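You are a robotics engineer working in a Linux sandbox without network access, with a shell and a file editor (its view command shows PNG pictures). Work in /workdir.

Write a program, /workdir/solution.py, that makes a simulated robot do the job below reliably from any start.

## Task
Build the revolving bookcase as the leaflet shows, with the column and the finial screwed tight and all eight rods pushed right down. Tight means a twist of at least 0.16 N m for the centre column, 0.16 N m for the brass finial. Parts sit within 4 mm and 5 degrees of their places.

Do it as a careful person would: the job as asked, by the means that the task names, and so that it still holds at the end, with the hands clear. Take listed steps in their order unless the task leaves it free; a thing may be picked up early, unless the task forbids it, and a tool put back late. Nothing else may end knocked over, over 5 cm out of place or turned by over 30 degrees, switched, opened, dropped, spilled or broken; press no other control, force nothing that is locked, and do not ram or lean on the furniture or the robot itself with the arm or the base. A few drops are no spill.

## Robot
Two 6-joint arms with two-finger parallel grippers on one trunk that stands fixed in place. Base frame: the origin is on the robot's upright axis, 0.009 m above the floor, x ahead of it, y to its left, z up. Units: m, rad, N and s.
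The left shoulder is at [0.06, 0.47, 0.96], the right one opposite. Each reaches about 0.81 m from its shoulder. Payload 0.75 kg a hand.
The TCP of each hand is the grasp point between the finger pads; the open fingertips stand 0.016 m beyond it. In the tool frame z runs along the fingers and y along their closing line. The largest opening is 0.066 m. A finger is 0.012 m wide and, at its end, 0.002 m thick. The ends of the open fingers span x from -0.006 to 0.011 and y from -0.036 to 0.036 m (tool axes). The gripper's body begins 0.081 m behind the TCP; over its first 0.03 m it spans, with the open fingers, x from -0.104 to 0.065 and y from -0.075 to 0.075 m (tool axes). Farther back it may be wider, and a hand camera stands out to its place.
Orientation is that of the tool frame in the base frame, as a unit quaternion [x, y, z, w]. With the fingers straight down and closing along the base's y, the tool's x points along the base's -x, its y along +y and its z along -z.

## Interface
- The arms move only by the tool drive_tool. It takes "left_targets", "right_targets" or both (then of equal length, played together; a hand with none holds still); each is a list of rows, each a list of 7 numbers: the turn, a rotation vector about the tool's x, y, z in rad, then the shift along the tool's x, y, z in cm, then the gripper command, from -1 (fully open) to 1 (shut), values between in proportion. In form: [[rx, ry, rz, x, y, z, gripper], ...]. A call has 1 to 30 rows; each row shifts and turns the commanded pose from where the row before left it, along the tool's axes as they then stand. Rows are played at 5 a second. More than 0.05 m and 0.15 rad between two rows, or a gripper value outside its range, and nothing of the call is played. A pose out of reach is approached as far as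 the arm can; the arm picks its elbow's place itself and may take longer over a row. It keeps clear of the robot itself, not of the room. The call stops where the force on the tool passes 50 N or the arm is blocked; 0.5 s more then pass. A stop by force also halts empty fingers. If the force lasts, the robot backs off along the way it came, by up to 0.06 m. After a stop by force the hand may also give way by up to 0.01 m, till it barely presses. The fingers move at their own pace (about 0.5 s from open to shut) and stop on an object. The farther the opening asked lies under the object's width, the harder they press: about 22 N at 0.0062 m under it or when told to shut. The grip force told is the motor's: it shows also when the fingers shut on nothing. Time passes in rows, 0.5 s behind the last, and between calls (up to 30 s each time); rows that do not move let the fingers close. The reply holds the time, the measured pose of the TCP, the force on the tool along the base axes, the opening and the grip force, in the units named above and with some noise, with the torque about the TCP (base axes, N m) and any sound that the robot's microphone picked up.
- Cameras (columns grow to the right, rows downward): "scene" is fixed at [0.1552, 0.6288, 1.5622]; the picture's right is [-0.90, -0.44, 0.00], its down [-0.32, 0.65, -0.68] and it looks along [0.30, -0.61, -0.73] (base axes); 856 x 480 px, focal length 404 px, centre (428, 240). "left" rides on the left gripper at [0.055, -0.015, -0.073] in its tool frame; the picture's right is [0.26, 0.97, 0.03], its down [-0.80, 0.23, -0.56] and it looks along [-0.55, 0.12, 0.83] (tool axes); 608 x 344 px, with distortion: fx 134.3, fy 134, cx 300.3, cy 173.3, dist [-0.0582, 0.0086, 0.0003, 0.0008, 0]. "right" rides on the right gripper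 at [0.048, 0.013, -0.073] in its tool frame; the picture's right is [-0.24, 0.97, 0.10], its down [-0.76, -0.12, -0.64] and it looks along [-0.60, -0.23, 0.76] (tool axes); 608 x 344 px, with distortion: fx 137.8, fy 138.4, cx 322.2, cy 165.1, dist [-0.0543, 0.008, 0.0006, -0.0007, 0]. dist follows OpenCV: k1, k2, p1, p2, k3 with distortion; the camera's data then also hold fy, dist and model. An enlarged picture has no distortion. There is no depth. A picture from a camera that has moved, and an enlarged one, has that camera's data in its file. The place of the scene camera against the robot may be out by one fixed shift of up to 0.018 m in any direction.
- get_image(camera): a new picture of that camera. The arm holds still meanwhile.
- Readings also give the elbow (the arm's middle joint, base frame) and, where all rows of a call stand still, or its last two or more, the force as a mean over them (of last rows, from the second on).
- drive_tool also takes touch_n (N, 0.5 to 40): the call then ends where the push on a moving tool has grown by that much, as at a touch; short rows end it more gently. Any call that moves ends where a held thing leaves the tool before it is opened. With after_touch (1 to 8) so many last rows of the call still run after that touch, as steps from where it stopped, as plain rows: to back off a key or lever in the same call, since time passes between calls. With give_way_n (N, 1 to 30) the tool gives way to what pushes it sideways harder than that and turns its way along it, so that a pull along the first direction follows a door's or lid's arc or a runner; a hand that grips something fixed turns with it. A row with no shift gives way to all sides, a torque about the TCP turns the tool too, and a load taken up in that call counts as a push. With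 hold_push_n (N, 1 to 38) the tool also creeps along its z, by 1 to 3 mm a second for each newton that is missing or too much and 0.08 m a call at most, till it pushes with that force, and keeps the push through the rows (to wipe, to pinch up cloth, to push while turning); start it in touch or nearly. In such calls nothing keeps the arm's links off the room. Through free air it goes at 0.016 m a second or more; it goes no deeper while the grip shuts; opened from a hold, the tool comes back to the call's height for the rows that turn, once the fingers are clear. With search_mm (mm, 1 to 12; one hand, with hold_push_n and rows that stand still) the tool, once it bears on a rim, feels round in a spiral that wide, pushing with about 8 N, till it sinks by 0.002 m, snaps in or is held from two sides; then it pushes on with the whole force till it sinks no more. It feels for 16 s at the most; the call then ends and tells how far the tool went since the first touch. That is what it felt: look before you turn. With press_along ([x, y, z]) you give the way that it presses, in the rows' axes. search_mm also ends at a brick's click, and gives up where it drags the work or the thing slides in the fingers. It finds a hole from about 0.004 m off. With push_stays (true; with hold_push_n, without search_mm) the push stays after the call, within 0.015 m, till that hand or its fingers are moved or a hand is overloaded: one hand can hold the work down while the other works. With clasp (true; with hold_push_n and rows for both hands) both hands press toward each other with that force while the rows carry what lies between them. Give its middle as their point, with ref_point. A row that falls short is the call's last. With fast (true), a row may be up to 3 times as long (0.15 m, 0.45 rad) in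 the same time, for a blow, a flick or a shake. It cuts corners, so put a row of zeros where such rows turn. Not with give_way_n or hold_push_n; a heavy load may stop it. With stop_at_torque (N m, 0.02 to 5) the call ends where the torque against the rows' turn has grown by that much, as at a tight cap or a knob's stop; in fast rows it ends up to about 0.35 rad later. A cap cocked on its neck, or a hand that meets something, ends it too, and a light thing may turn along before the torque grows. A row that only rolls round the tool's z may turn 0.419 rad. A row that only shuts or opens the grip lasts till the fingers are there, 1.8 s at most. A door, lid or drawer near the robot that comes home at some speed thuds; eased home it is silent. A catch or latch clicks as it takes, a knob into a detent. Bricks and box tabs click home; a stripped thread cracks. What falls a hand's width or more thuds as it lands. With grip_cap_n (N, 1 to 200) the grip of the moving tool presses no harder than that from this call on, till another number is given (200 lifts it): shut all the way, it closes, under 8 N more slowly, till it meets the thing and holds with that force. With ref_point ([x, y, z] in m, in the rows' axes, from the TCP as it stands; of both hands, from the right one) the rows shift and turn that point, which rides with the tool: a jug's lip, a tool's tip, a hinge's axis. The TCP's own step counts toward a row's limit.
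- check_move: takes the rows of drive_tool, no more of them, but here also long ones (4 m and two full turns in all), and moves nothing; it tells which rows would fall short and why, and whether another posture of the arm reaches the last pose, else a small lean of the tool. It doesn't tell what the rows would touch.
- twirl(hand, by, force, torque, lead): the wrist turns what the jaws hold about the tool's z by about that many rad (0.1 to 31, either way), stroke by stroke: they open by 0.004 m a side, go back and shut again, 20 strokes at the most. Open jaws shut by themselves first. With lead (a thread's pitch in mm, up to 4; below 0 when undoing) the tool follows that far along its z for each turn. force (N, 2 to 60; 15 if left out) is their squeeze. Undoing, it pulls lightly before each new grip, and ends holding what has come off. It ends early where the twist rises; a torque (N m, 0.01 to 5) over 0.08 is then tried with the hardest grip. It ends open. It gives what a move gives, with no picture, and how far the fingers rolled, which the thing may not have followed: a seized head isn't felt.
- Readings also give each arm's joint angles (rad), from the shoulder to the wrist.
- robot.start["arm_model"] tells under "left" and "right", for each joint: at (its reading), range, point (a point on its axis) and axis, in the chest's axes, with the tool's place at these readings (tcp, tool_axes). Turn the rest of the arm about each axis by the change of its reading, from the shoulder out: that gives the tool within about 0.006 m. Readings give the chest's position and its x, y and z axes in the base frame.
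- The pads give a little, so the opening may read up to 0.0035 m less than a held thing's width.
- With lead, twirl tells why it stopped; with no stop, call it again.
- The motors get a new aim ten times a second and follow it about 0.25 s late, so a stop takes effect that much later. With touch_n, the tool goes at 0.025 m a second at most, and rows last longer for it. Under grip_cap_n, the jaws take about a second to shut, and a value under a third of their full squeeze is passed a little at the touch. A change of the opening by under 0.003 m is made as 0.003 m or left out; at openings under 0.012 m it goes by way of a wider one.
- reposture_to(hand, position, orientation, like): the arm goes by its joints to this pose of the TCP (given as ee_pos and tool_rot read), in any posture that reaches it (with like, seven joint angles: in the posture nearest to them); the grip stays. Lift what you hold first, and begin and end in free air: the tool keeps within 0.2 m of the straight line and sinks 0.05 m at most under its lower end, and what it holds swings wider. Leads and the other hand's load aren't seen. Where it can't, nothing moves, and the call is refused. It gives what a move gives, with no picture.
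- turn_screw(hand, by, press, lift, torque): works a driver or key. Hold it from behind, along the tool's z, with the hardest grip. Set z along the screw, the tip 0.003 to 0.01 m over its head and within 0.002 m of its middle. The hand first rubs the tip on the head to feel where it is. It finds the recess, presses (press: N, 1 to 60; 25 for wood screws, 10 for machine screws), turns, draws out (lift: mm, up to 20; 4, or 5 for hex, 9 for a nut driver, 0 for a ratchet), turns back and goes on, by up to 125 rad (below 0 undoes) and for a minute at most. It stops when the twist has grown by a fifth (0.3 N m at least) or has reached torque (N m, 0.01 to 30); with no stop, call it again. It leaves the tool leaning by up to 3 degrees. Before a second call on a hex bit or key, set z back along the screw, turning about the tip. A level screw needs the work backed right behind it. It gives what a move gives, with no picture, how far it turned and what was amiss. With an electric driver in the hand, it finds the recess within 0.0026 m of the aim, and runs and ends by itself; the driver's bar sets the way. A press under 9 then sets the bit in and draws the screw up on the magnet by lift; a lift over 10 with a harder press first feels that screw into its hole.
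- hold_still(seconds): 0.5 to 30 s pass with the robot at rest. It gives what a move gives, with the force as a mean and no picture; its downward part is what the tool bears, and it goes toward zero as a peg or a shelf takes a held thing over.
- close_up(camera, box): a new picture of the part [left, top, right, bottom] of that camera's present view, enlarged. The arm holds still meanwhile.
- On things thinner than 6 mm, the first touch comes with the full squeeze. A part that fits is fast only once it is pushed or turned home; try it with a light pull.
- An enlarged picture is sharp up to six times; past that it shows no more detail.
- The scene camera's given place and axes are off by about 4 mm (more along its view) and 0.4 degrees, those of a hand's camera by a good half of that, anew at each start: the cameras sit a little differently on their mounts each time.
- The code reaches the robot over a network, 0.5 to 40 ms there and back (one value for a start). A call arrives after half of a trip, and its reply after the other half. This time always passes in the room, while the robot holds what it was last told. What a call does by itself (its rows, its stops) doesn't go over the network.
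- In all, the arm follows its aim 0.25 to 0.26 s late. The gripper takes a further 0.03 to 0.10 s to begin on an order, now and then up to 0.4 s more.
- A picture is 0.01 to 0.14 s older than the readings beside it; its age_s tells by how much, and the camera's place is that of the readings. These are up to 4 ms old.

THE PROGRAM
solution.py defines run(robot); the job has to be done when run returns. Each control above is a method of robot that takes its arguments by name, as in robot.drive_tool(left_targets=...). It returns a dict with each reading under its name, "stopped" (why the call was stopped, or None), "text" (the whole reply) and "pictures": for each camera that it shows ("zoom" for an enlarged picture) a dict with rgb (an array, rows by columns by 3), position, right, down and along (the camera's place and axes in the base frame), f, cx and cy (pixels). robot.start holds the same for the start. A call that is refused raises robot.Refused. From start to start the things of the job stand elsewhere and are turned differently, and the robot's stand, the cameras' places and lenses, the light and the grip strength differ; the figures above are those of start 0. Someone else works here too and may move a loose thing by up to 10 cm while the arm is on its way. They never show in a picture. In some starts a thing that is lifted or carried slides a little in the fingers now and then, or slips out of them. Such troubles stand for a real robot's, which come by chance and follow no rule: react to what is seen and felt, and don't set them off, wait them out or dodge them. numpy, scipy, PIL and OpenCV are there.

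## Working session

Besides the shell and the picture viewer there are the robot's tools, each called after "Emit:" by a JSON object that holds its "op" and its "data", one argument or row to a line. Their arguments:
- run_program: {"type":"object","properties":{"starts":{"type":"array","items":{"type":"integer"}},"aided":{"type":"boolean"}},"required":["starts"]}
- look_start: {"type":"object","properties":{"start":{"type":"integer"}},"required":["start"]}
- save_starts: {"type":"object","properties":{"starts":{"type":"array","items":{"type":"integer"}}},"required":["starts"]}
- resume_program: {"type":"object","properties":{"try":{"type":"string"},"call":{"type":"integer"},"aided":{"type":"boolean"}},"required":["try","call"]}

Start 0 reads:
time: 0.0
left_ee_pos: [0.2828, 0.0663, 1.0647]
left_tool_rot: [0.0, 1.0, 0.006, -0.004]
left_ft_force: [0.5, 0.4, 0.1]
left_wrist_torque: [0.0, -0.05, -0.03]
left_gripper_width: 0.066
left_grasp_force: 0.0
left_joint angles: [1.066, 0.386, 0.0, 1.023, 0.002, 1.749, 1.066]
left_elbow: [0.1411, 0.3231, 1.2158]
right_ee_pos: [0.2875, -0.7553, 1.0484]
right_tool_rot: [0.0, 1.0, 0.014, -0.012]
right_ft_force: [-0.1, 0.3, 0.3]
right_wrist_torque: [0.0, 0.05, -0.01]
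right_gripper_width: 0.066
right_grasp_force: 0.0
right_joint angles: [-0.897, 0.044, 0.0, 1.559, -0.002, 1.578, -0.897]
right_elbow: [0.1049, -0.5271, 1.2569]
chest position: [0.0, 0.0, 0.96]
chest axes: [[1.0, 0.0, 0.0], [0.0, 1.0, 0.0], [0.0, 0.0, 1.0]]
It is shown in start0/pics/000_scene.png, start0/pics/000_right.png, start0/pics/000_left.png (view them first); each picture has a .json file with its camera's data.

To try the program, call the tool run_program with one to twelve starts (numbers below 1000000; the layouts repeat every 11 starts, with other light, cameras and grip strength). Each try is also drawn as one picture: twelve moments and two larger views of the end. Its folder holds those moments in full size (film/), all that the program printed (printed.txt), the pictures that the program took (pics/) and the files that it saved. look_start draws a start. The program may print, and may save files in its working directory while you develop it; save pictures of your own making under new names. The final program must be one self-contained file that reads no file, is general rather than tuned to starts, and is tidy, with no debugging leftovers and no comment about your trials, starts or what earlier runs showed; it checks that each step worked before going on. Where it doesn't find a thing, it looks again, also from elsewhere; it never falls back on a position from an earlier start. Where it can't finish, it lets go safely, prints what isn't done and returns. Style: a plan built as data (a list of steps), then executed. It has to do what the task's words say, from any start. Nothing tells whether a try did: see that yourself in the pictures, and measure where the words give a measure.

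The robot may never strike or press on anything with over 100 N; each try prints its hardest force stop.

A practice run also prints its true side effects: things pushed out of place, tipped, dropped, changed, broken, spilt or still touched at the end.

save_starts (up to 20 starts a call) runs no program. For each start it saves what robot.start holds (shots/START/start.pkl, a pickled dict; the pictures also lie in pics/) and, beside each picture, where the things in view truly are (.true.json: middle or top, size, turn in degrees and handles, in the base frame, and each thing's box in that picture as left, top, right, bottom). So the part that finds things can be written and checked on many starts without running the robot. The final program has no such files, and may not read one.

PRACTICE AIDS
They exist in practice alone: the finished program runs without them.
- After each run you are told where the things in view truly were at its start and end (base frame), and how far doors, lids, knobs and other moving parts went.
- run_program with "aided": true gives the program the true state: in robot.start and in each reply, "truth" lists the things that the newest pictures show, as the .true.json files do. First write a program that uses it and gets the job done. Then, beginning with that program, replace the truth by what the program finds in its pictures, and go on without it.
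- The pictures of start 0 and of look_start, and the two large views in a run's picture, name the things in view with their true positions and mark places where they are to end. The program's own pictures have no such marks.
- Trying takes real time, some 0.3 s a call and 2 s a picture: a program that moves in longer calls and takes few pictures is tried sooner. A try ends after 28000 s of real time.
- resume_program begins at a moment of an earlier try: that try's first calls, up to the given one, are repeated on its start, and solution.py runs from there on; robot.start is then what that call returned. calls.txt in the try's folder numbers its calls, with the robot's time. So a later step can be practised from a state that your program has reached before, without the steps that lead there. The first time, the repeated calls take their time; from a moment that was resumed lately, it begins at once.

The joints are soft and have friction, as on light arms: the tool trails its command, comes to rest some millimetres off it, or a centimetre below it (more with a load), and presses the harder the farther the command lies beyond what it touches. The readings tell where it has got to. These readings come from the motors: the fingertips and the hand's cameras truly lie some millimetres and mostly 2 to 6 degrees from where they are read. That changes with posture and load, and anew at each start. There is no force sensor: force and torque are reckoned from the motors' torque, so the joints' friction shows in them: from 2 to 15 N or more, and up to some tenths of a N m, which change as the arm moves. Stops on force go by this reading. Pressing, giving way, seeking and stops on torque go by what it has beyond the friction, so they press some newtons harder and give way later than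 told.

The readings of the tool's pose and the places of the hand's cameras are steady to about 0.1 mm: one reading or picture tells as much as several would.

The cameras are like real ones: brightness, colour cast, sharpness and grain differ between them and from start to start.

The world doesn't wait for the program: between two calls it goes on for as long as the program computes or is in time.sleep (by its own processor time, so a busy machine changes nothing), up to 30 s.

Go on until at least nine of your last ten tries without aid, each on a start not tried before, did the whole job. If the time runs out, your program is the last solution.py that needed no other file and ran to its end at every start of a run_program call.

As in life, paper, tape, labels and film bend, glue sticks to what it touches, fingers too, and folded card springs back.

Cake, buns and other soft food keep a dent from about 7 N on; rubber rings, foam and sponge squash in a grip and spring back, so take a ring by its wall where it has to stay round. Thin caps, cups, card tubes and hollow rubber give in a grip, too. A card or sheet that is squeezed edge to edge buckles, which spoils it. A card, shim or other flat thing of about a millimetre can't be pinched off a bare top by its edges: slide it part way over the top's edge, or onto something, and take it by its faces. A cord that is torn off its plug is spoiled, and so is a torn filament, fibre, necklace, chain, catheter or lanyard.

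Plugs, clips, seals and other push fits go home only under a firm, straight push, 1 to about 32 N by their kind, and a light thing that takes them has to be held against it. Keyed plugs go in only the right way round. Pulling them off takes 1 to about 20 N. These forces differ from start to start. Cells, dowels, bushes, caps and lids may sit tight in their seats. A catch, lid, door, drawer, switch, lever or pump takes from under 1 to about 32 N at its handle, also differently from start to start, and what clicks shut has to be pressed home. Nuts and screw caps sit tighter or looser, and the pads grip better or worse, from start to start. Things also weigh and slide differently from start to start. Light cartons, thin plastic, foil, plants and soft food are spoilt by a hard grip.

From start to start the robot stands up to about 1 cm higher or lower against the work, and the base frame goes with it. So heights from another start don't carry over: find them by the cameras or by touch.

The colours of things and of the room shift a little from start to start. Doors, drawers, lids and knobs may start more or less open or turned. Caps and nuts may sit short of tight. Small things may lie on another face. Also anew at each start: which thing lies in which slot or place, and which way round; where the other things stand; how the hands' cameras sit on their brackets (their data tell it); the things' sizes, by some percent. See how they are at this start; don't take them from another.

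```bash
cd /workdir && ls -laR . | head -50 && cat start0/pics/*.json; nproc; free -g; python3 -c "import cv2, scipy, numpy; print(cv2.__version__, scipy.__version__, numpy.__version__)"
```

```text
.:
total 16
drwxr-xr-x  4 agent agent 4096 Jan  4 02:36 .
drwxr-xr-x 22 root  root  4096 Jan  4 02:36 ..
drwxr-xr-x  2 agent agent 4096 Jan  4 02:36 pics
drwxr-xr-x  3 agent agent 4096 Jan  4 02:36 start0

./pics:
total 8
drwxr-xr-x 2 agent agent 4096 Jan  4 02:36 .
drwxr-xr-x 4 agent agent 4096 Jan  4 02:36 ..

./start0:
total 12
drwxr-xr-x 3 agent agent 4096 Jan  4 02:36 .
drwxr-xr-x 4 agent agent 4096 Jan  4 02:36 ..
drwxr-xr-x 2 agent agent 4096 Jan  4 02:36 pics

./start0/pics:
total 1212
drwxr-xr-x 2 agent agent   4096 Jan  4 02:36 .
drwxr-xr-x 3 agent agent   4096 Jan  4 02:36 ..
-rw-r--r-- 1 agent agent    275 Jan  1  1970 000_left.json
-rw-r--r-- 1 agent agent 343585 Jan  1  1970 000_left.png
-rw-r--r-- 1 agent agent    278 Jan  1  1970 000_right.json
-rw-r--r-- 1 agent agent 279595 Jan  1  1970 000_right.png
-rw-r--r-- 1 agent agent    199 Jan  1  1970 000_scene.json
-rw-r--r-- 1 agent agent 590514 Jan  1  1970 000_scene.png
{"position": [0.2281, 0.0512, 1.1388], "right": [-0.256, 0.9665, -0.0165], "down": [0.8003, 0.2214, 0.5571], "along": [0.5421, 0.1294, -0.8303], "f": 134.3, "cx": 300.3, "cy": 173.3, "fy": 134.0, "dist": [-0.0582, 0.0086, 0.0003, 0.0008, 0], "model": "radial", "age_s": 0.13}{"position": [0.2403, -0.7446, 1.1231], "right": [0.2375, 0.9683, -0.0763], "down": [0.7764, -0.142, 0.6141], "along": [0.5838, -0.2052, -0.7855], "f": 137.8, "cx": 322.2, "cy": 165.1, "fy": 138.4, "dist": [-0.0543, 0.008, 0.0006, -0.0007, 0], "model": "radial", "age_s": 0.104}{"position": [0.1552, 0.6288, 1.5622], "right": [-0.8969, -0.4423, 0.0], "down": [-0.3228, 0.6544,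 -0.6838], "along": [0.3024, -0.6132, -0.7297], "f": 404.0, "cx": 428.0, "cy": 240.0, "age_s": 0.133}2
               total        used        free      shared  buff/cache   available
Mem:               3           0           3           0           0           3
Swap:              0           0           0
4.12.0 1.16.1 2.3.5
```

View /workdir/start0/pics/000_scene.png

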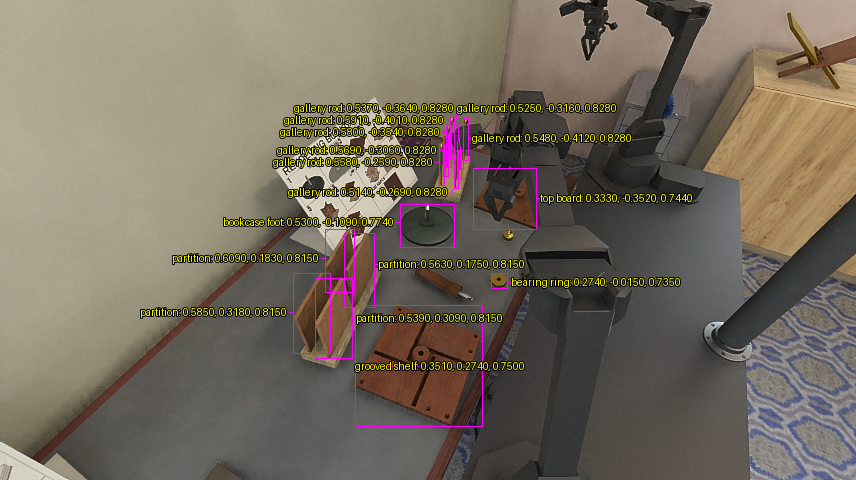

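View /workdir/start0/pics/000_right.png

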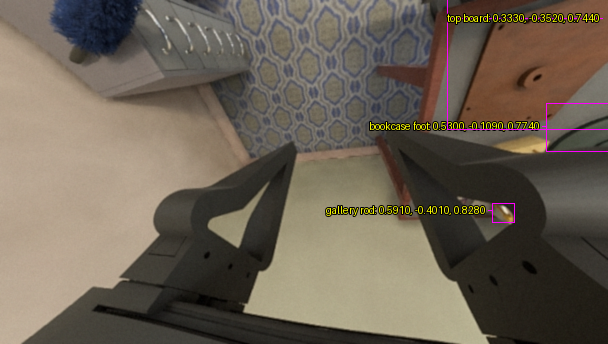

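View /workdir/start0/pics/000_left.png

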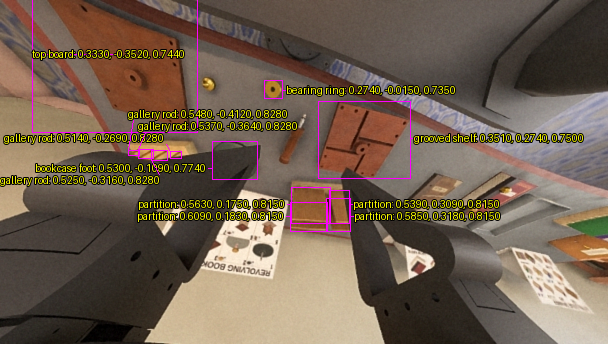

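Emit:
{"op": "save_starts", "data": {
  "starts": [0,1,2,3,4,5,6,7,8,9,10,11,12,13,14,15,16,17,18,19]
}}

```text
shots/0: start.pkl, pics/000_scene.true.json, pics/000_right.true.json, pics/000_left.true.json
shots/1: start.pkl, pics/000_scene.true.json, pics/000_right.true.json, pics/000_left.true.json
shots/2: start.pkl, pics/000_scene.true.json, pics/000_right.true.json, pics/000_left.true.json
shots/3: start.pkl, pics/000_scene.true.json, pics/000_right.true.json, pics/000_left.true.json
shots/4: start.pkl, pics/000_scene.true.json, pics/000_right.true.json, pics/000_left.true.json
shots/5: start.pkl, pics/000_scene.true.json, pics/000_right.true.json, pics/000_left.true.json
shots/6: start.pkl, pics/000_scene.true.json, pics/000_right.true.json, pics/000_left.true.json
shots/7: start.pkl, pics/000_scene.true.json, pics/000_right.true.json, pics/000_left.true.json
shots/8: start.pkl, pics/000_scene.true.json, pics/000_right.true.json, pics/000_left.true.json
shots/9: start.pkl, pics/000_scene.true.json, pics/000_right.true.json, pics/000_left.true.json
shots/10: start.pkl, pics/000_scene.true.json, pics/000_right.true.json, pics/000_left.true.json
shots/11: start.pkl, pics/000_scene.true.json, pics/000_right.true.json, pics/000_left.true.json
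shots/12: start.pkl, pics/000_scene.true.json, pics/000_right.true.json, pics/000_left.true.json
shots/13: start.pkl, pics/000_scene.true.json, pics/000_right.true.json, pics/000_left.true.json
shots/14: start.pkl, pics/000_scene.true.json, pics/000_right.true.json, pics/000_left.true.json
shots/15: start.pkl, pics/000_scene.true.json, pics/000_right.true.json, pics/000_left.true.json
shots/16: start.pkl, pics/000_scene.true.json, pics/000_right.true.json, pics/000_left.true.json
shots/17: start.pkl, pics/000_scene.true.json, pics/000_right.true.json, pics/000_left.true.json
shots/18: start.pkl, pics/000_scene.true.json, pics/000_right.true.json, pics/000_left.true.json
shots/19: start.pkl, pics/000_scene.true.json, pics/000_right.true.json, pics/000_left.true.json
```

```bash
cd /workdir; ls -R shots | head -30; cat shots/0/pics/*scene.true.json
```

```text
shots:
0
1
10
11
12
13
14
15
16
17
18
19
2
3
4
5
6
7
8
9

shots/0:
pics
start.pkl

shots/0/pics:
000_left.json
000_left.png
000_left.true.json
{"time_s": 0.0, "things": [{"name": "bookcase foot", "centre": [0.53, -0.109, 0.774], "size": [0.156, 0.156, 0.086], "yaw": 161.0, "tilt": 0, "foot_top_z": [0.731, 0.817], "box": [400, 204, 454, 247]}, {"name": "bearing ring", "centre": [0.274, -0.015, 0.735], "size": [0.041, 0.041, 0.01], "yaw": -139.0, "tilt": 0, "foot_top_z": [0.731, 0.74], "box": [491, 273, 507, 288]}, {"name": "grooved shelf", "centre": [0.351, 0.274, 0.75], "size": [0.214, 0.214, 0.039], "yaw": -85.0, "tilt": 0, "foot_top_z": [0.731, 0.77], "box": [355, 305, 482, 426]}, {"name": "partition", "centre": [0.539, 0.309, 0.815], "size": [0.117, 0.008, 0.157], "yaw": -80.0, "tilt": 0, "foot_top_z": [0.736, 0.893], "box": [315, 278, 352, 358]}, {"name": "partition", "centre": [0.585, 0.318, 0.815], "size": [0.117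, 0.008, 0.157], "yaw": -80.0, "tilt": 0, "foot_top_z": [0.736, 0.893], "box": [293, 273, 330, 353]}, {"name": "partition", "centre": [0.563, 0.175, 0.815], "size": [0.117, 0.008, 0.157], "yaw": -80.0, "tilt": 0, "foot_top_z": [0.736, 0.893], "box": [344, 233, 374, 307]}, {"name": "partition", "centre": [0.609, 0.183, 0.815], "size": [0.117, 0.008, 0.157], "yaw": -80.0, "tilt": 0, "foot_top_z": [0.736, 0.893], "box": [325, 229, 354, 292]}, {"name": "top board", "centre": [0.333, -0.352, 0.744], "size": [0.214, 0.214, 0.027], "yaw": -92.0, "tilt": 0, "foot_top_z": [0.731, 0.758], "box": [473, 168, 536, 229]}, {"name": "gallery rod", "centre": [0.514, -0.269, 0.828], "size": [0.014, 0.014, 0.184], "yaw": -77.0, "tilt": 1, "foot_top_z": [0.736, 0.92], "box": [454, 151, 458, 188]}, {"name": "gallery rod", "centre": [0.558, -0.259, 0.828], "size": [0.014, 0.014, 0.184], "yaw": -77.0, "tilt": 1, "foot_top_z": [0.736, 0.92], "box": [439, 143, 444, 185]}, {"name": "gallery rod", "centre": [0.525, -0.316, 0.828], "size": [0.014, 0.014, 0.184], "yaw": -77.0, "tilt": 1, "foot_top_z": [0.736, 0.92], "box": [457, 150, 461, 178]}, {"name": "gallery rod", "centre": [0.569, -0.306, 0.828], "size": [0.014, 0.014, 0.184], "yaw": -77.0, "tilt": 1, "foot_top_z": [0.736, 0.92], "box": [443, 133, 448, 176]}, {"name": "gallery rod", "centre": [0.537, -0.364, 0.828], "size": [0.014, 0.014, 0.184], "yaw": -77.0, "tilt": 1, "foot_top_z": [0.736, 0.92], "box": [460, 150, 463, 169]}, {"name": "gallery rod", "centre": [0.58, -0.354, 0.828], "size": [0.014, 0.014, 0.184], "yaw": -77.0, "tilt": 1, "foot_top_z": [0.736, 0.92], "box": [446, 125, 451, 167]}, {"name": "gallery rod", "centre": [0.548, -0.412, 0.828], "size": [0.014, 0.014, 0.184], "yaw": -77.0, "tilt": 1, "foot_top_z": [0.736, 0.92], "box":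 [463, 118, 468, 160]}, {"name": "gallery rod", "centre": [0.591, -0.401, 0.828], "size": [0.014, 0.014, 0.184], "yaw": -77.0, "tilt": 1, "foot_top_z": [0.736, 0.92], "box": [450, 117, 454, 158]}]}
```

```bash
cd /workdir && cat > show_truth.py <<'E'
import json,glob,pickle
for s in range(20):
    seen={}
    for f in glob.glob(f'shots/{s}/pics/*.true.json'):
        for t in json.load(open(f))['things']:
            t.pop('box',None)
            seen[(t['name'],tuple(t.get('centre',t.get('top',[]))))]=t
    print('---',s)
    nr=0;npn=0
    for k in sorted(seen):
        t=seen[k]
        if t['name']=='gallery rod':
            nr+=1
            if nr>1: continue
        if t['name']=='partition':
            npn+=1
            if npn>1: continue
        print(' ',*t.values())
E
python3 show_truth.py; python3 -c "
import pickle
d=pickle.load(open('shots/0/start.pkl','rb'))
for k,v in d.items():
    if k!='pictures': print(k,':',v)
for k,v in d['pictures'].items(): print(k,{a:(b if a!='rgb' else b.shape) for a,b in v.items()})
"
```

```text
--- 0
  bearing ring [0.274, -0.015, 0.735] [0.041, 0.041, 0.01] -139.0 0 [0.731, 0.74]
  bookcase foot [0.53, -0.109, 0.774] [0.156, 0.156, 0.086] 161.0 0 [0.731, 0.817]
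  gallery rod [0.514, -0.269, 0.828] [0.014, 0.014, 0.184] -77.0 1 [0.736, 0.92]
  grooved shelf [0.351, 0.274, 0.75] [0.214, 0.214, 0.039] -85.0 0 [0.731, 0.77]
  partition [0.539, 0.309, 0.815] [0.117, 0.008, 0.157] -80.0 0 [0.736, 0.893]
  top board [0.333, -0.352, 0.744] [0.214, 0.214, 0.027] -92.0 0 [0.731, 0.758]
--- 1
  bearing ring [0.293, 0.059, 0.741] [0.044, 0.044, 0.01] -9.0 0 [0.736, 0.746]
  bookcase foot [0.453, 0.025, 0.782] [0.168, 0.168, 0.093] -102.0 0 [0.736, 0.829]
  gallery rod [0.57, -0.279, 0.841] [0.015, 0.015, 0.198] -93.0 1 [0.742, 0.941]
  grooved shelf [0.358, 0.34, 0.757] [0.232, 0.232, 0.042] -86.0 0 [0.736, 0.778]
  partition [0.512, 0.407, 0.827] [0.126, 0.008, 0.169] -87.0 0 [0.742, 0.912]
  top board [0.408, -0.282, 0.751] [0.232, 0.232, 0.029] 16.0 0 [0.736, 0.765]
--- 2
  bearing ring [0.424, -0.283, 0.738] [0.041, 0.041, 0.01] 14.0 0 [0.733, 0.742]
  bookcase foot [0.545, -0.105, 0.776] [0.155, 0.155, 0.086] -130.0 0 [0.733, 0.819]
  gallery rod [0.552, -0.435, 0.83] [0.014, 0.014, 0.183] -98.0 1 [0.739, 0.922]
  grooved shelf [0.413, 0.197, 0.752] [0.214, 0.214, 0.039] -99.0 0 [0.733, 0.772]
  partition [0.605, 0.239, 0.817] [0.116, 0.008, 0.156] -84.0 0 [0.739, 0.895]
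  top board [0.394, -0.455, 0.746] [0.214, 0.214, 0.027] -93.0 0 [0.733, 0.76]
--- 3
  bearing ring [0.492, 0.032, 0.743] [0.039, 0.039, 0.009] -14.0 0 [0.738, 0.747]
  bookcase foot [0.435, -0.101, 0.78] [0.15, 0.15, 0.083] 0.0 0 [0.738, 0.821]
  gallery rod [0.531, -0.262, 0.832] [0.013, 0.013, 0.177] -81.0 1 [0.744, 0.921]
  grooved shelf [0.357, 0.253, 0.757] [0.206, 0.206, 0.038] -86.0 0 [0.738, 0.776]
  partition [0.509, 0.299, 0.819] [0.113, 0.008, 0.151] -69.0 0 [0.744, 0.895]
  top board [0.379, -0.384, 0.751] [0.206, 0.206, 0.026] -161.0 0 [0.738, 0.765]
--- 4
  bearing ring [0.343, 0.182, 0.748] [0.04, 0.04, 0.009] -100.0 0 [0.744, 0.753]
  bookcase foot [0.551, 0.019, 0.786] [0.153, 0.153, 0.085] 8.0 0 [0.744, 0.828]
  gallery rod [0.526, -0.358, 0.839] [0.013, 0.013, 0.18] -93.0 1 [0.749, 0.93]
  grooved shelf [0.418, 0.331, 0.763] [0.21, 0.21, 0.038] -96.0 0 [0.744, 0.782]
  partition [0.597, 0.299, 0.826] [0.115, 0.008, 0.154] -94.0 0 [0.749, 0.903]
  top board [0.356, -0.248, 0.757] [0.21, 0.21, 0.027] -176.0 0 [0.744, 0.77]
--- 5
  bearing ring [0.383, -0.139, 0.751] [0.041, 0.041, 0.009] -19.0 0 [0.746, 0.756]
  bookcase foot [0.541, -0.154, 0.789] [0.154, 0.154, 0.086] -99.0 0 [0.746, 0.832]
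  gallery rod [0.546, -0.434, 0.843] [0.014, 0.014, 0.182] -96.0 1 [0.752, 0.934]
  grooved shelf [0.367, 0.204, 0.766] [0.212, 0.212, 0.039] -79.0 0 [0.746, 0.785]
  partition [0.553, 0.068, 0.83] [0.116, 0.008, 0.155] -109.0 0 [0.752, 0.907]
  top board [0.391, -0.406, 0.76] [0.212, 0.212, 0.027] -84.0 0 [0.746, 0.773]
--- 6
  bearing ring [0.337, 0.05, 0.743] [0.041, 0.041, 0.009] -158.0 0 [0.739, 0.748]
  bookcase foot [0.507, 0.05, 0.781] [0.155, 0.155, 0.086] -171.0 0 [0.739, 0.824]
  gallery rod [0.49, -0.28, 0.835] [0.014, 0.014, 0.182] -91.0 1 [0.744, 0.927]
  grooved shelf [0.323, 0.388, 0.758] [0.213, 0.213, 0.039] -88.0 0 [0.739, 0.777]
  partition [0.51, 0.408, 0.822] [0.116, 0.008, 0.156] -87.0 0 [0.744, 0.9]
  top board [0.34, -0.238, 0.752] [0.213, 0.213, 0.027] 93.0 0 [0.739, 0.766]
--- 7
  bearing ring [0.268, -0.002, 0.74] [0.044, 0.044, 0.01] 40.0 0 [0.734, 0.745]
  bookcase foot [0.531, 0.0, 0.781] [0.168, 0.168, 0.093] 80.0 0 [0.734, 0.827]
  gallery rod [0.521, -0.387, 0.84] [0.015, 0.015, 0.198] -99.0 1 [0.741, 0.939]
  grooved shelf [0.357, 0.282, 0.755] [0.231, 0.231, 0.042] -94.0 0 [0.734, 0.776]
  partition [0.525, 0.379, 0.825] [0.126, 0.008, 0.169] -83.0 0 [0.741, 0.91]
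  top board [0.298, -0.295, 0.749] [0.231, 0.231, 0.029] -96.0 0 [0.734, 0.764]
--- 8
  bearing ring [0.336, -0.144, 0.745] [0.042, 0.042, 0.01] -148.0 0 [0.74, 0.75]
  bookcase foot [0.536, -0.03, 0.784] [0.16, 0.16, 0.089] -30.0 0 [0.74, 0.828]
  gallery rod [0.498, -0.233, 0.84] [0.014, 0.014, 0.189] -77.0 1 [0.746, 0.935]
  grooved shelf [0.346, 0.267, 0.76] [0.22, 0.22, 0.04] -90.0 0 [0.74, 0.78]
  partition [0.523, 0.365, 0.826] [0.12, 0.008, 0.161] -88.0 0 [0.746, 0.907]
  top board [0.328, -0.32, 0.754] [0.22, 0.22, 0.028] -86.0 0 [0.74, 0.768]
--- 9
  bearing ring [0.36, 0.01, 0.736] [0.041, 0.041, 0.01] 110.0 0 [0.732, 0.741]
  bookcase foot [0.522, -0.014, 0.775] [0.158, 0.158, 0.087] 5.0 0 [0.732, 0.819]
  gallery rod [0.543, -0.325, 0.83] [0.014, 0.014, 0.186] -91.0 1 [0.737, 0.923]
  grooved shelf [0.405, 0.334, 0.751] [0.217, 0.217, 0.039] -94.0 0 [0.732, 0.771]
  partition [0.566, 0.34, 0.817] [0.118, 0.008, 0.159] -85.0 0 [0.737, 0.896]
  top board [0.383, -0.316, 0.745] [0.217, 0.217, 0.028] 88.0 0 [0.732, 0.759]
--- 10
  bearing ring [0.254, 0.04, 0.735] [0.042, 0.042, 0.01] 62.0 0 [0.73, 0.74]
  bookcase foot [0.534, -0.046, 0.774] [0.159, 0.159, 0.088] 46.0 0 [0.73, 0.818]
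  gallery rod [0.539, -0.246, 0.83] [0.014, 0.014, 0.187] -85.0 1 [0.736, 0.923]
  grooved shelf [0.373, 0.274, 0.75] [0.218, 0.218, 0.04] -76.0 0 [0.73, 0.77]
  partition [0.556, 0.236, 0.816] [0.119, 0.008, 0.16] -93.0 0 [0.736, 0.896]
  top board [0.366, -0.375, 0.744] [0.218, 0.218, 0.028] -101.0 0 [0.73, 0.758]
--- 11
  bearing ring [0.274, -0.015, 0.735] [0.041, 0.041, 0.01] -139.0 0 [0.731, 0.74]
  bookcase foot [0.53, -0.109, 0.774] [0.156, 0.156, 0.086] 161.0 0 [0.731, 0.817]
  gallery rod [0.514, -0.269, 0.828] [0.014, 0.014, 0.184] -77.0 1 [0.736, 0.92]
  grooved shelf [0.351, 0.274, 0.75] [0.214, 0.214, 0.039] -85.0 0 [0.731, 0.77]
  partition [0.539, 0.309, 0.815] [0.117, 0.008, 0.157] -80.0 0 [0.736, 0.893]
  top board [0.333, -0.352, 0.744] [0.214, 0.214, 0.027] -92.0 0 [0.731, 0.758]
--- 12
  bearing ring [0.293, 0.059, 0.741] [0.044, 0.044, 0.01] -9.0 0 [0.736, 0.746]
  bookcase foot [0.453, 0.025, 0.782] [0.168, 0.168, 0.093] -102.0 0 [0.736, 0.829]
  gallery rod [0.57, -0.279, 0.841] [0.015, 0.015, 0.198] -93.0 1 [0.742, 0.941]
  grooved shelf [0.358, 0.34, 0.757] [0.232, 0.232, 0.042] -86.0 0 [0.736, 0.778]
  partition [0.512, 0.407, 0.827] [0.126, 0.008, 0.169] -87.0 0 [0.742, 0.912]
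  top board [0.408, -0.282, 0.751] [0.232, 0.232, 0.029] 16.0 0 [0.736, 0.765]
--- 13
  bearing ring [0.424, -0.283, 0.738] [0.041, 0.041, 0.01] 14.0 0 [0.733, 0.742]
  bookcase foot [0.545, -0.105, 0.776] [0.155, 0.155, 0.086] -130.0 0 [0.733, 0.819]
  gallery rod [0.552, -0.435, 0.83] [0.014, 0.014, 0.183] -98.0 1 [0.739, 0.922]
  grooved shelf [0.413, 0.197, 0.752] [0.214, 0.214, 0.039] -99.0 0 [0.733, 0.772]
  partition [0.605, 0.239, 0.817] [0.116, 0.008, 0.156] -84.0 0 [0.739, 0.895]
  top board [0.395, -0.455, 0.746] [0.214, 0.214, 0.027] -93.0 0 [0.733, 0.76]
--- 14
  bearing ring [0.492, 0.032, 0.743] [0.039, 0.039, 0.009] -14.0 0 [0.738, 0.747]
  bookcase foot [0.435, -0.101, 0.78] [0.15, 0.15, 0.083] 0.0 0 [0.738, 0.821]
  gallery rod [0.531, -0.262, 0.832] [0.013, 0.013, 0.177] -81.0 1 [0.744, 0.921]
  grooved shelf [0.357, 0.253, 0.757] [0.206, 0.206, 0.038] -86.0 0 [0.738, 0.776]
  partition [0.509, 0.299, 0.819] [0.113, 0.008, 0.151] -69.0 0 [0.744, 0.895]
  top board [0.379, -0.384, 0.751] [0.206, 0.206, 0.026] -161.0 0 [0.738, 0.765]
--- 15
  bearing ring [0.343, 0.182, 0.748] [0.04, 0.04, 0.009] -100.0 0 [0.744, 0.753]
  bookcase foot [0.551, 0.019, 0.786] [0.153, 0.153, 0.085] 8.0 0 [0.744, 0.828]
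  gallery rod [0.526, -0.358, 0.839] [0.013, 0.013, 0.18] -93.0 1 [0.749, 0.93]
  grooved shelf [0.418, 0.331, 0.763] [0.21, 0.21, 0.038] -96.0 0 [0.744, 0.782]
  partition [0.597, 0.299, 0.826] [0.115, 0.008, 0.154] -95.0 0 [0.749, 0.903]
  top board [0.356, -0.248, 0.757] [0.21, 0.21, 0.027] -176.0 0 [0.744, 0.77]
--- 16
  bearing ring [0.383, -0.139, 0.751] [0.041, 0.041, 0.009] -19.0 0 [0.746, 0.756]
  bookcase foot [0.541, -0.154, 0.789] [0.154, 0.154, 0.086] -99.0 0 [0.746, 0.832]
  gallery rod [0.546, -0.434, 0.843] [0.014, 0.014, 0.182] -96.0 1 [0.752, 0.934]
  grooved shelf [0.367, 0.204, 0.766] [0.212, 0.212, 0.039] -79.0 0 [0.746, 0.785]
  partition [0.553, 0.068, 0.83] [0.116, 0.008, 0.155] -109.0 0 [0.752, 0.907]
  top board [0.391, -0.406, 0.76] [0.212, 0.212, 0.027] -84.0 0 [0.746, 0.773]
--- 17
  bearing ring [0.337, 0.05, 0.743] [0.041, 0.041, 0.009] -158.0 0 [0.739, 0.748]
  bookcase foot [0.507, 0.05, 0.781] [0.155, 0.155, 0.086] -171.0 0 [0.739, 0.824]
  gallery rod [0.49, -0.28, 0.835] [0.014, 0.014, 0.182] -91.0 1 [0.744, 0.927]
  grooved shelf [0.323, 0.388, 0.758] [0.213, 0.213, 0.039] -88.0 0 [0.739, 0.777]
  partition [0.51, 0.408, 0.822] [0.116, 0.008, 0.156] -87.0 0 [0.744, 0.9]
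  top board [0.34, -0.238, 0.752] [0.213, 0.213, 0.027] 93.0 0 [0.739, 0.766]
--- 18
  bearing ring [0.268, -0.002, 0.74] [0.044, 0.044, 0.01] 40.0 0 [0.734, 0.745]
  bookcase foot [0.531, 0.0, 0.781] [0.168, 0.168, 0.093] 80.0 0 [0.734, 0.827]
  gallery rod [0.521, -0.387, 0.84] [0.015, 0.015, 0.198] -99.0 1 [0.741, 0.939]
  grooved shelf [0.357, 0.282, 0.755] [0.231, 0.231, 0.042] -94.0 0 [0.734, 0.776]
  partition [0.525, 0.379, 0.825] [0.126, 0.008, 0.169] -83.0 0 [0.741, 0.91]
  top board [0.298, -0.295, 0.749] [0.231, 0.231, 0.029] -96.0 0 [0.734, 0.764]
--- 19
  bearing ring [0.336, -0.144, 0.745] [0.042, 0.042, 0.01] -148.0 0 [0.74, 0.75]
  bookcase foot [0.536, -0.029, 0.784] [0.16, 0.16, 0.089] -30.0 0 [0.74, 0.828]
  gallery rod [0.498, -0.233, 0.84] [0.014, 0.014, 0.189] -77.0 1 [0.746, 0.935]
  grooved shelf [0.346, 0.267, 0.76] [0.22, 0.22, 0.04] -90.0 0 [0.74, 0.78]
  partition [0.523, 0.365, 0.826] [0.12, 0.008, 0.161] -88.0 0 [0.746, 0.907]
  top board [0.328, -0.32, 0.754] [0.22, 0.22, 0.028] -86.0 0 [0.74, 0.768]
stopped : None
text : time: 0.0
left_ee_pos: [0.2828, 0.0663, 1.0647]
left_tool_rot: [0.0, 1.0, 0.006, -0.004]
left_ft_force: [0.5, 0.4, 0.1]
left_wrist_torque: [0.0, -0.05, -0.03]
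left_gripper_width: 0.066
left_grasp_force: 0.0
left_joint angles: [1.066, 0.386, 0.0, 1.023, 0.002, 1.749, 1.066]
left_elbow: [0.1411, 0.3231, 1.2158]
right_ee_pos: [0.2875, -0.7553, 1.0484]
right_tool_rot: [0.0, 1.0, 0.014, -0.012]
right_ft_force: [-0.1, 0.3, 0.3]
right_wrist_torque: [0.0, 0.05, -0.01]
right_gripper_width: 0.066
right_grasp_force: 0.0
right_joint angles: [-0.897, 0.044, 0.0, 1.559, -0.002, 1.578, -0.897]
right_elbow: [0.1049, -0.5271, 1.2569]
chest position: [0.0, 0.0, 0.96]
chest axes: [[1.0, 0.0, 0.0], [0.0, 1.0, 0.0], [0.0, 0.0, 1.0]]
time : 0.0
left_ee_pos : [0.2828, 0.0663, 1.0647]
left_tool_rot : [0.0, 1.0, 0.006, -0.004]
left_ft_force : [0.5, 0.4, 0.1]
left_wrist_torque : [0.0, -0.05, -0.03]
left_gripper_width : 0.066
left_grasp_force : 0.0
left_joint angles : [1.066, 0.386, 0.0, 1.023, 0.002, 1.749, 1.066]
left_elbow : [0.1411, 0.3231, 1.2158]
right_ee_pos : [0.2875, -0.7553, 1.0484]
right_tool_rot : [0.0, 1.0, 0.014, -0.012]
right_ft_force : [-0.1, 0.3, 0.3]
right_wrist_torque : [0.0, 0.05, -0.01]
right_gripper_width : 0.066
right_grasp_force : 0.0
right_joint angles : [-0.897, 0.044, 0.0, 1.559, -0.002, 1.578, -0.897]
right_elbow : [0.1049, -0.5271, 1.2569]
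chest position : [0.0, 0.0, 0.96]
chest axes : [[1.0, 0.0, 0.0], [0.0, 1.0, 0.0], [0.0, 0.0, 1.0]]
arm_model : {'left': {'at': [1.06657, 0.38502, 0.00017, 1.02259, 0.0014, 1.74812, 1.0657], 'range': [[-3.05433, 3.05433], [-1.81514, 1.22173], [0.0, 0.0], [0.03491, 3.10669], [-3.05433, 3.05433], [-1.8326, 2.19911], [-3.05433, 3.05433]], 'point': [[0.06, 0.47, -0.0481], [0.06, 0.47, 0.0], [0.06, 0.47, 0.0], [0.1411, 0.323, 0.2557], [0.2364, 0.1502, 0.2882], [0.2841, 0.0639, 0.3044], [0.2833, 0.0651, 0.1997]], 'axis': [[0.0, 0.0, -1.0], [0.8756, 0.4831, 0.0], [0.0, 0.0, 0.0], [0.8756, 0.4831, 0.0], [-0.4767, 0.8639, -0.1625], [0.8757, 0.4829, -0.0014], [0.008, -0.0117, 0.9999]], 'slides': [False, False, False, False, False, False, False], 'tcp': [0.2826, 0.0662, 0.1047], 'tool_axes': [[-1.0, 0.0002, 0.0072], [0.0003, 0.9999, 0.0117], [-0.0072, 0.0117, -0.9999]]}, 'right': {'at': [-0.89692, 0.04346, 0.0, 1.55771, -0.00227, 1.57848, -0.89692], 'range': [[-3.05433, 3.05433], [-1.81514, 1.22173], [0.0, 0.0], [0.03491, 3.10669], [-3.05433, 3.05433], [-1.8326, 2.19911], [-3.05433, 3.05433]], 'point': [[0.06, -0.47, -0.048], [0.06, -0.47, 0.0], [0.06, -0.47, 0.0], [0.1053, -0.5267, 0.2971], [0.23, -0.6829, 0.291], [0.2924, -0.761, 0.288], [0.2897, -0.758, 0.1833]], 'axis': [[0.0, 0.0, 1.0], [0.7814, 0.624, 0.0], [0.0, 0.0, 0.0], [0.7814, 0.624, 0.0], [0.6238, -0.781, -0.0304], [0.7813, 0.6241, -0.0022], [-0.0255, 0.0283, -0.9993]], 'slides': [False, False, False, False, False, False, False], 'tcp': [0.2874, -0.7553, 0.0884], 'tool_axes': [[-0.9997, 0.0004, 0.0247], [0.0011, 0.9996, 0.0283], [-0.0247, 0.0283, -0.9993]]}}
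scene {'position': array([0.1552, 0.6288, 1.5622]), 'right': array([-0.8969, -0.4423,  0.    ]), 'down': array([-0.3228,  0.6544, -0.6838]), 'along': array([ 0.3024, -0.6132, -0.7297]), 'f': 404.0, 'cx': 428.0, 'cy': 240.0, 'age_s': 0.133, 'rgb': (480, 856, 3)}
right {'position': array([ 0.2403, -0.7446,  1.1231]), 'right': array([ 0.2375,  0.9683, -0.0763]), 'down': array([ 0.7764, -0.142 ,  0.6141]), 'along': array([ 0.5838, -0.2052, -0.7855]), 'f': 137.8, 'cx': 322.2, 'cy': 165.1, 'fy': 138.4, 'dist': array([-0.0543,  0.008 ,  0.0006, -0.0007,  0.    ]), 'model': 'radial', 'age_s': 0.104, 'rgb': (344, 608, 3)}
left {'position': array([0.2281, 0.0512, 1.1388]), 'right': array([-0.256 ,  0.9665, -0.0165]), 'down': array([0.8003, 0.2214, 0.5571]), 'along': array([ 0.5421,  0.1294, -0.8303]), 'f': 134.3, 'cx': 300.3, 'cy': 173.3, 'fy': 134.0, 'dist': array([-0.0582,  0.0086,  0.0003,  0.0008,  0.    ]), 'model': 'radial', 'age_s': 0.13, 'rgb': (344, 608, 3)}
```

```bash
cd /workdir && mkdir -p v && python3 -c "
import cv2,numpy as np
ims=[cv2.imread(f'shots/{s}/pics/000_scene.png')[20:470,180:680] for s in range(12)]
cv2.imwrite('v/a.png',np.vstack([np.hstack(ims[i*4:i*4+4]) for i in range(3)]))
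"
```

```text
(no output)
```

View /workdir/v/a.png

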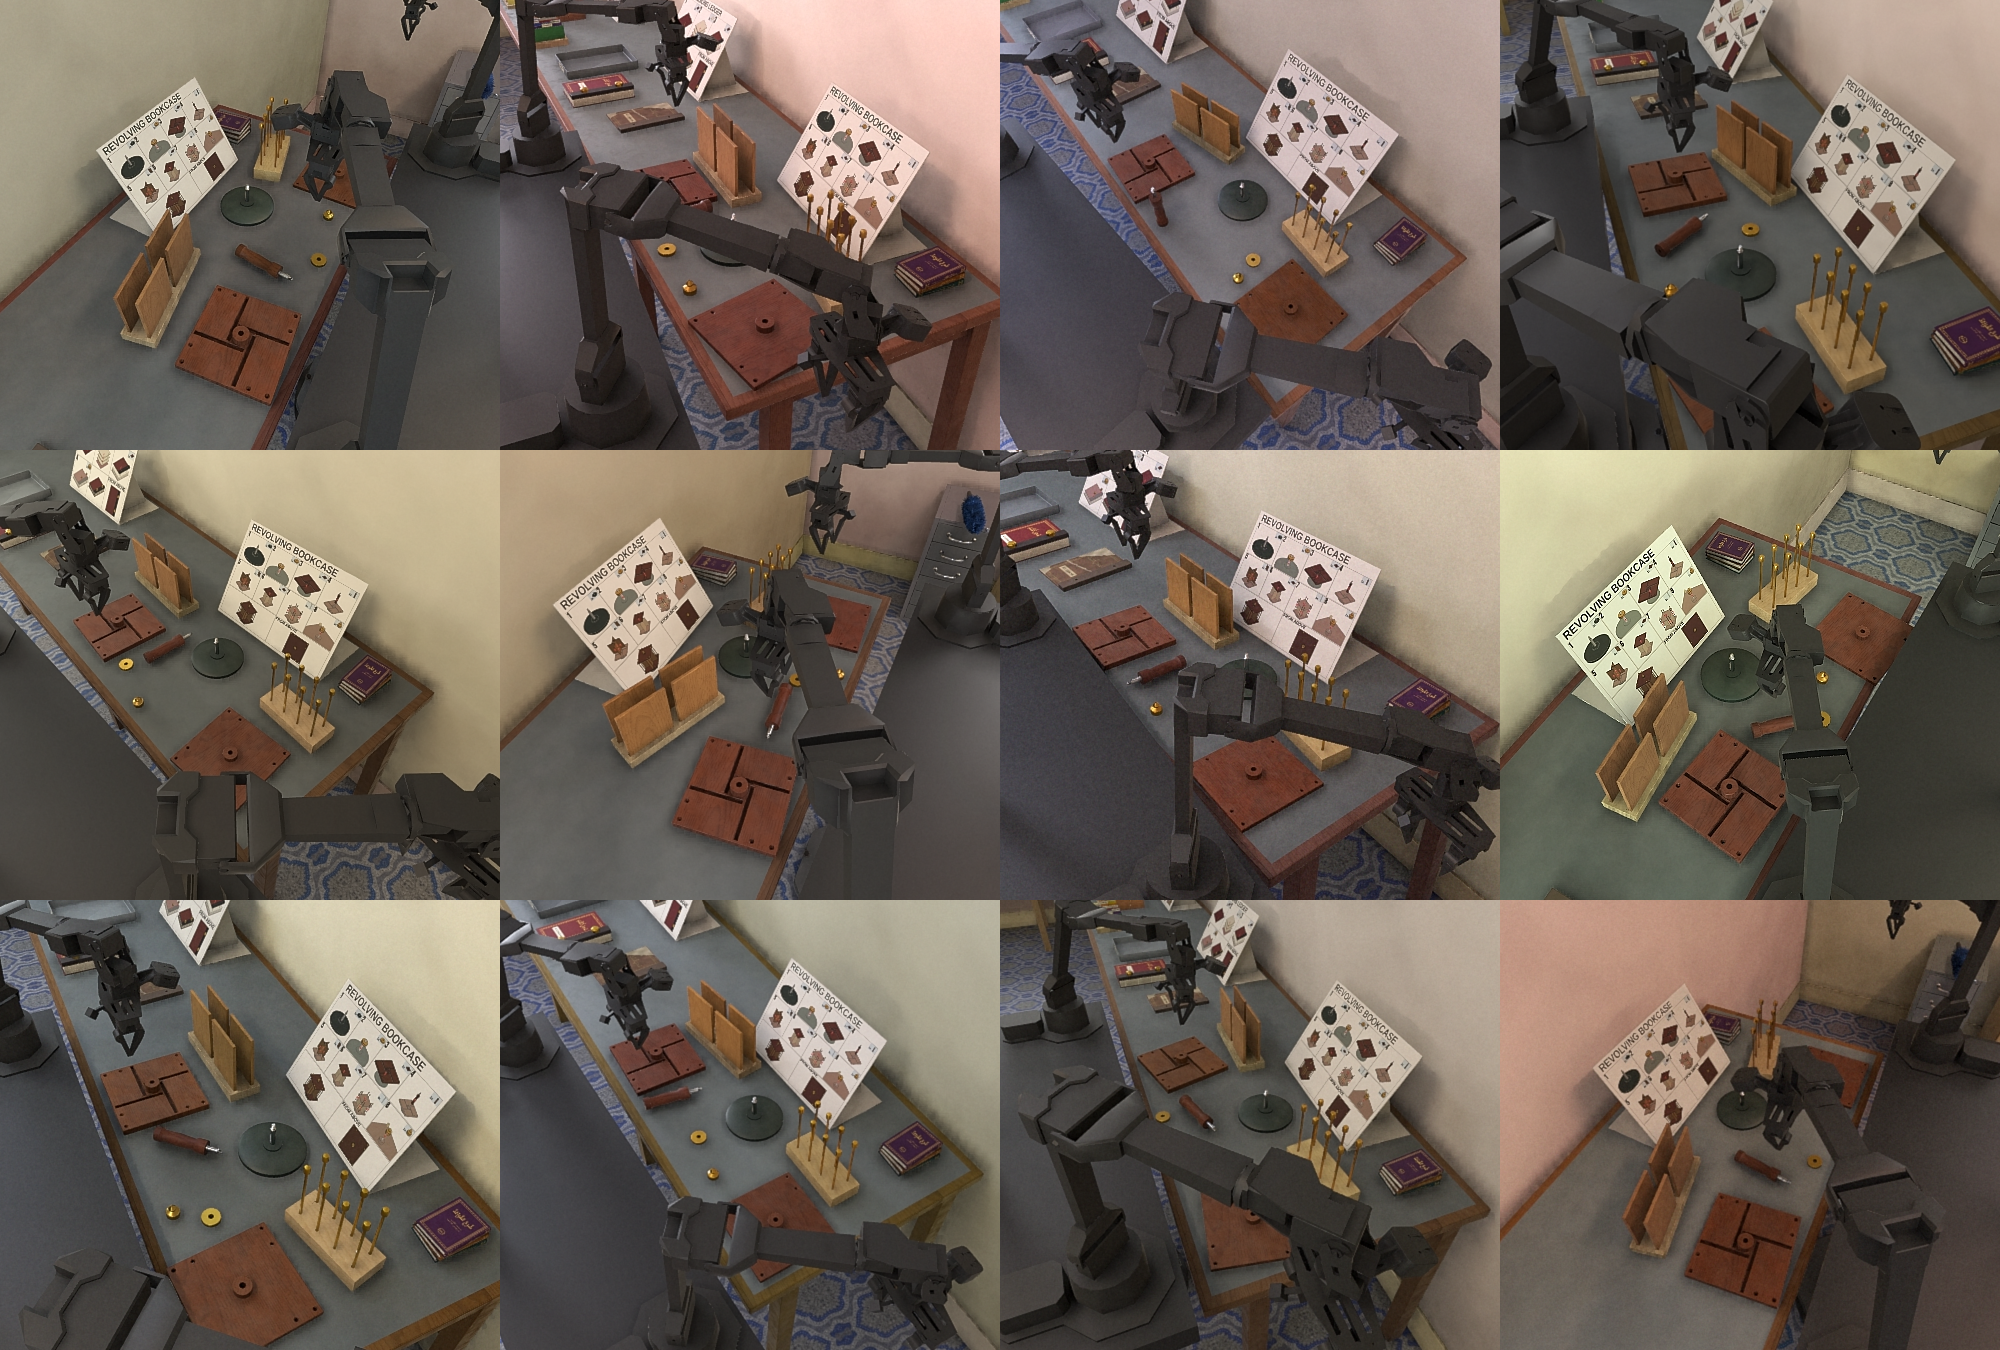

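```bash
cd /workdir && cat > solution.py <<'E'
import numpy as np, cv2, time
def run(robot):
    print([a for a in dir(robot) if not a.startswith('_')])
    print(robot.start.get('truth'))
    boxes=dict(leaf=[450,90,660,320],l1=[490,95,580,185],l2=[550,140,645,240],l3=[460,155,550,245],l4=[510,200,610,310],
      shelf=[270,165,400,265],col=[325,235,410,290],foot=[410,230,495,305],small=[335,310,415,360],top=[340,340,510,475],rods=[455,270,575,415],part=[360,95,450,225])
    for k,b in boxes.items():
        t=time.time()
        r=robot.close_up(camera='scene',box=b)
        p=r['pictures']['zoom']
        print(k,time.time()-t,r['time'],{a:(v if a!='rgb' else v.shape) for a,v in p.items()})
        cv2.imwrite(f'z_{k}.png',p['rgb'][:,:,::-1])
    print(r['text'])
    print(r.get('truth'))
E
```

```text
(no output)
```

Emit:
{"op": "run_program", "data": {
  "starts": [8],
  "aided": true
}}

```text
start 8: the program crashed; ended at 0 s after 1 calls; force stops 0; side effects: none; picture: runs/002_start8/film.png
truly, at the start (base frame, m): bookcase foot middle [0.536, -0.03, 0.784], turned -30.0 degrees; bearing ring middle [0.336, -0.144, 0.745], turned -148.0 degrees; grooved shelf middle [0.346, 0.267, 0.76], turned -90.0 degrees; partition middle [0.523, 0.365, 0.826], turned -88.0 degrees; partition middle [0.571, 0.366, 0.826], turned -88.0 degrees; partition middle [0.527, 0.225, 0.826], turned -88.0 degrees; partition middle [0.575, 0.226, 0.826], turned -88.0 degrees; top board middle [0.328, -0.32, 0.754], turned -86.0 degrees; gallery rod middle [0.498, -0.233, 0.84], turned -77.0 degrees; gallery rod middle [0.543, -0.223, 0.84], turned -77.0 degrees; gallery rod middle [0.509, -0.282, 0.84], turned -77.0 degrees; gallery rod middle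 [0.554, -0.272, 0.84], turned -77.0 degrees; gallery rod middle [0.52, -0.331, 0.84], turned -77.0 degrees; gallery rod middle [0.565, -0.321, 0.84], turned -77.0 degrees; gallery rod middle [0.531, -0.379, 0.84], turned -77.0 degrees; gallery rod middle [0.576, -0.369, 0.84], turned -77.0 degrees
truly, at the end (base frame, m): bookcase foot middle [0.536, -0.03, 0.784], turned -30.0 degrees; bearing ring middle [0.336, -0.144, 0.745], turned -148.0 degrees; grooved shelf middle [0.346, 0.267, 0.76], turned -90.0 degrees; partition middle [0.523, 0.365, 0.826], turned -88.0 degrees; partition middle [0.571, 0.366, 0.826], turned -88.0 degrees; partition middle [0.527, 0.225, 0.826], turned -88.0 degrees; partition middle [0.575, 0.226, 0.826], turned -88.0 degrees; top board middle [0.328, -0.32, 0.754], turned -86.0 degrees; gallery rod middle [0.498, -0.233, 0.84], turned -77.0 degrees; gallery rod middle [0.543, -0.223, 0.84], turned -77.0 degrees; gallery rod middle [0.509, -0.282, 0.84], turned -77.0 degrees; gallery rod middle [0.554, -0.272, 0.84], turned -77.0 degrees; gallery rod middle [0.52, -0.331, 0.84], turned -77.0 degrees; gallery rod middle [0.565, -0.321, 0.84], turned -77.0 degrees; gallery rod middle [0.531, -0.379, 0.84], turned -77.0 degrees; gallery rod middle [0.576, -0.369, 0.84], turned -77.0 degrees
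2, 0.042, 0.01], 'yaw': -148.0, 'tilt': 0, 'foot_top_z': [0.74, 0.75]}, {'name': 'grooved shelf', 'centre': [0.346, 0.267, 0.76], 'size': [0.22, 0.22, 0.04], 'yaw': -90.0, 'tilt': 0, 'foot_top_z': [0.74, 0.78]}, {'name': 'partition', 'centre': [0.523, 0.365, 0.826], 'size': [0.12, 0.008, 0.161], 'yaw': -88.0, 'tilt': 0, 'foot_top_z': [0.746, 0.907]}, {'name': 'partition', 'centre': [0.571, 0.366, 0.826], 'size': [0.12, 0.008, 0.161], 'yaw': -88.0, 'tilt': 0, 'foot_top_z': [0.746, 0.907]}, {'name': 'partition', 'centre': [0.527, 0.225, 0.826], 'size': [0.12, 0.008, 0.161], 'yaw': -88.0, 'tilt': 0, 'foot_top_z': [0.746, 0.907]}, {'name': 'partition', 'centre': [0.575, 0.226, 0.826], 'size': [0.12, 0.008, 0.161], 'yaw': -88.0, 'tilt': 0, 'foot_top_z': [0.746, 0.907]}, {'name': 'top board', 'centre': [0.328, -0.32, 0.754], 'size': [0.22, 0.22, 0.028], 'yaw': -86.0, 'tilt': 0, 'foot_top_z': [0.74, 0.768]}, {'name': 'gallery rod', 'centre': [0.498, -0.233, 0.84], 'size': [0.014, 0.014, 0.189], 'yaw': -77.0, 'tilt': 1, 'foot_top_z': [0.746, 0.935]}, {'name': 'gallery rod', 'centre': [0.543, -0.223, 0.84], 'size': [0.014, 0.014, 0.189], 'yaw': -77.0, 'tilt': 1, 'foot_top_z': [0.746, 0.935]}, {'name': 'gallery rod', 'centre': [0.509, -0.282, 0.84], 'size': [0.014, 0.014, 0.189], 'yaw': -77.0, 'tilt': 1, 'foot_top_z': [0.746, 0.935]}, {'name': 'gallery rod', 'centre': [0.554, -0.272, 0.84], 'size': [0.014, 0.014, 0.189], 'yaw': -77.0, 'tilt': 1, 'foot_top_z': [0.746, 0.935]}, {'name': 'gallery rod', 'centre': [0.52, -0.331, 0.84], 'size': [0.014, 0.014, 0.189], 'yaw': -77.0, 'tilt': 1, 'foot_top_z': [0.746, 0.935]}, {'name': 'gallery rod', 'centre': [0.565, -0.321, 0.84], 'size': [0.014, 0.014, 0.189], 'yaw': -77.0, 'tilt': 1, 'foot_top_z': [0.746, 0.935]}, {'name': 'gallery rod',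 'centre': [0.531, -0.379, 0.84], 'size': [0.014, 0.014, 0.189], 'yaw': -77.0, 'tilt': 1, 'foot_top_z': [0.746, 0.935]}, {'name': 'gallery rod', 'centre': [0.576, -0.369, 0.84], 'size': [0.014, 0.014, 0.189], 'yaw': -77.0, 'tilt': 1, 'foot_top_z': [0.746, 0.935]}]
Traceback (most recent call last):
  File "solution.py", line 11, in run
    print(k,time.time()-t,r['time'],{a:(v if a!='rgb' else v.shape) for a,v in p.items()})
                          ~^^^^^^^^
KeyError: 'time'
```

```bash
cd /workdir && sed -i "s/r\['time'\],//; /robot.start.get('truth')/d; /r.get('truth')/d" solution.py && head -c 600 runs/002_start8/printed.txt; ls -R runs
```

```text
['Refused', 'start']
[{'name': 'bookcase foot', 'centre': [0.536, -0.03, 0.784], 'size': [0.16, 0.16, 0.089], 'yaw': -30.0, 'tilt': 0, 'foot_top_z': [0.74, 0.828]}, {'name': 'bearing ring', 'centre': [0.336, -0.144, 0.745], 'size': [0.042, 0.042, 0.01], 'yaw': -148.0, 'tilt': 0, 'foot_top_z': [0.74, 0.75]}, {'name': 'grooved shelf', 'centre': [0.346, 0.267, 0.76], 'size': [0.22, 0.22, 0.04], 'yaw': -90.0, 'tilt': 0, 'foot_top_z': [0.74, 0.78]}, {'name': 'partition', 'centre': [0.523, 0.365, 0.826], 'size': [0.12, 0.008, 0.161], 'yaw': -88.0, 'tilt': 0, 'foot_top_z': [0.746, 0.907]}, {'name': 'runs:
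002_start8

runs/002_start8:
calls.txt
film
film.png
pics
printed.txt
solution.py

runs/002_start8/film:
00_0s.png
01_0s.png
02_0s.png
03_0s.png
04_0s.png
05_0s.png
06_0s.png
07_0s.png
08_0s.png
09_0s.png
10_0s.png
11_0s.png

runs/002_start8/pics:
000_left.json
000_left.png
000_right.json
000_right.png
000_scene.json
000_scene.png
001_zoom.json
001_zoom.png
```

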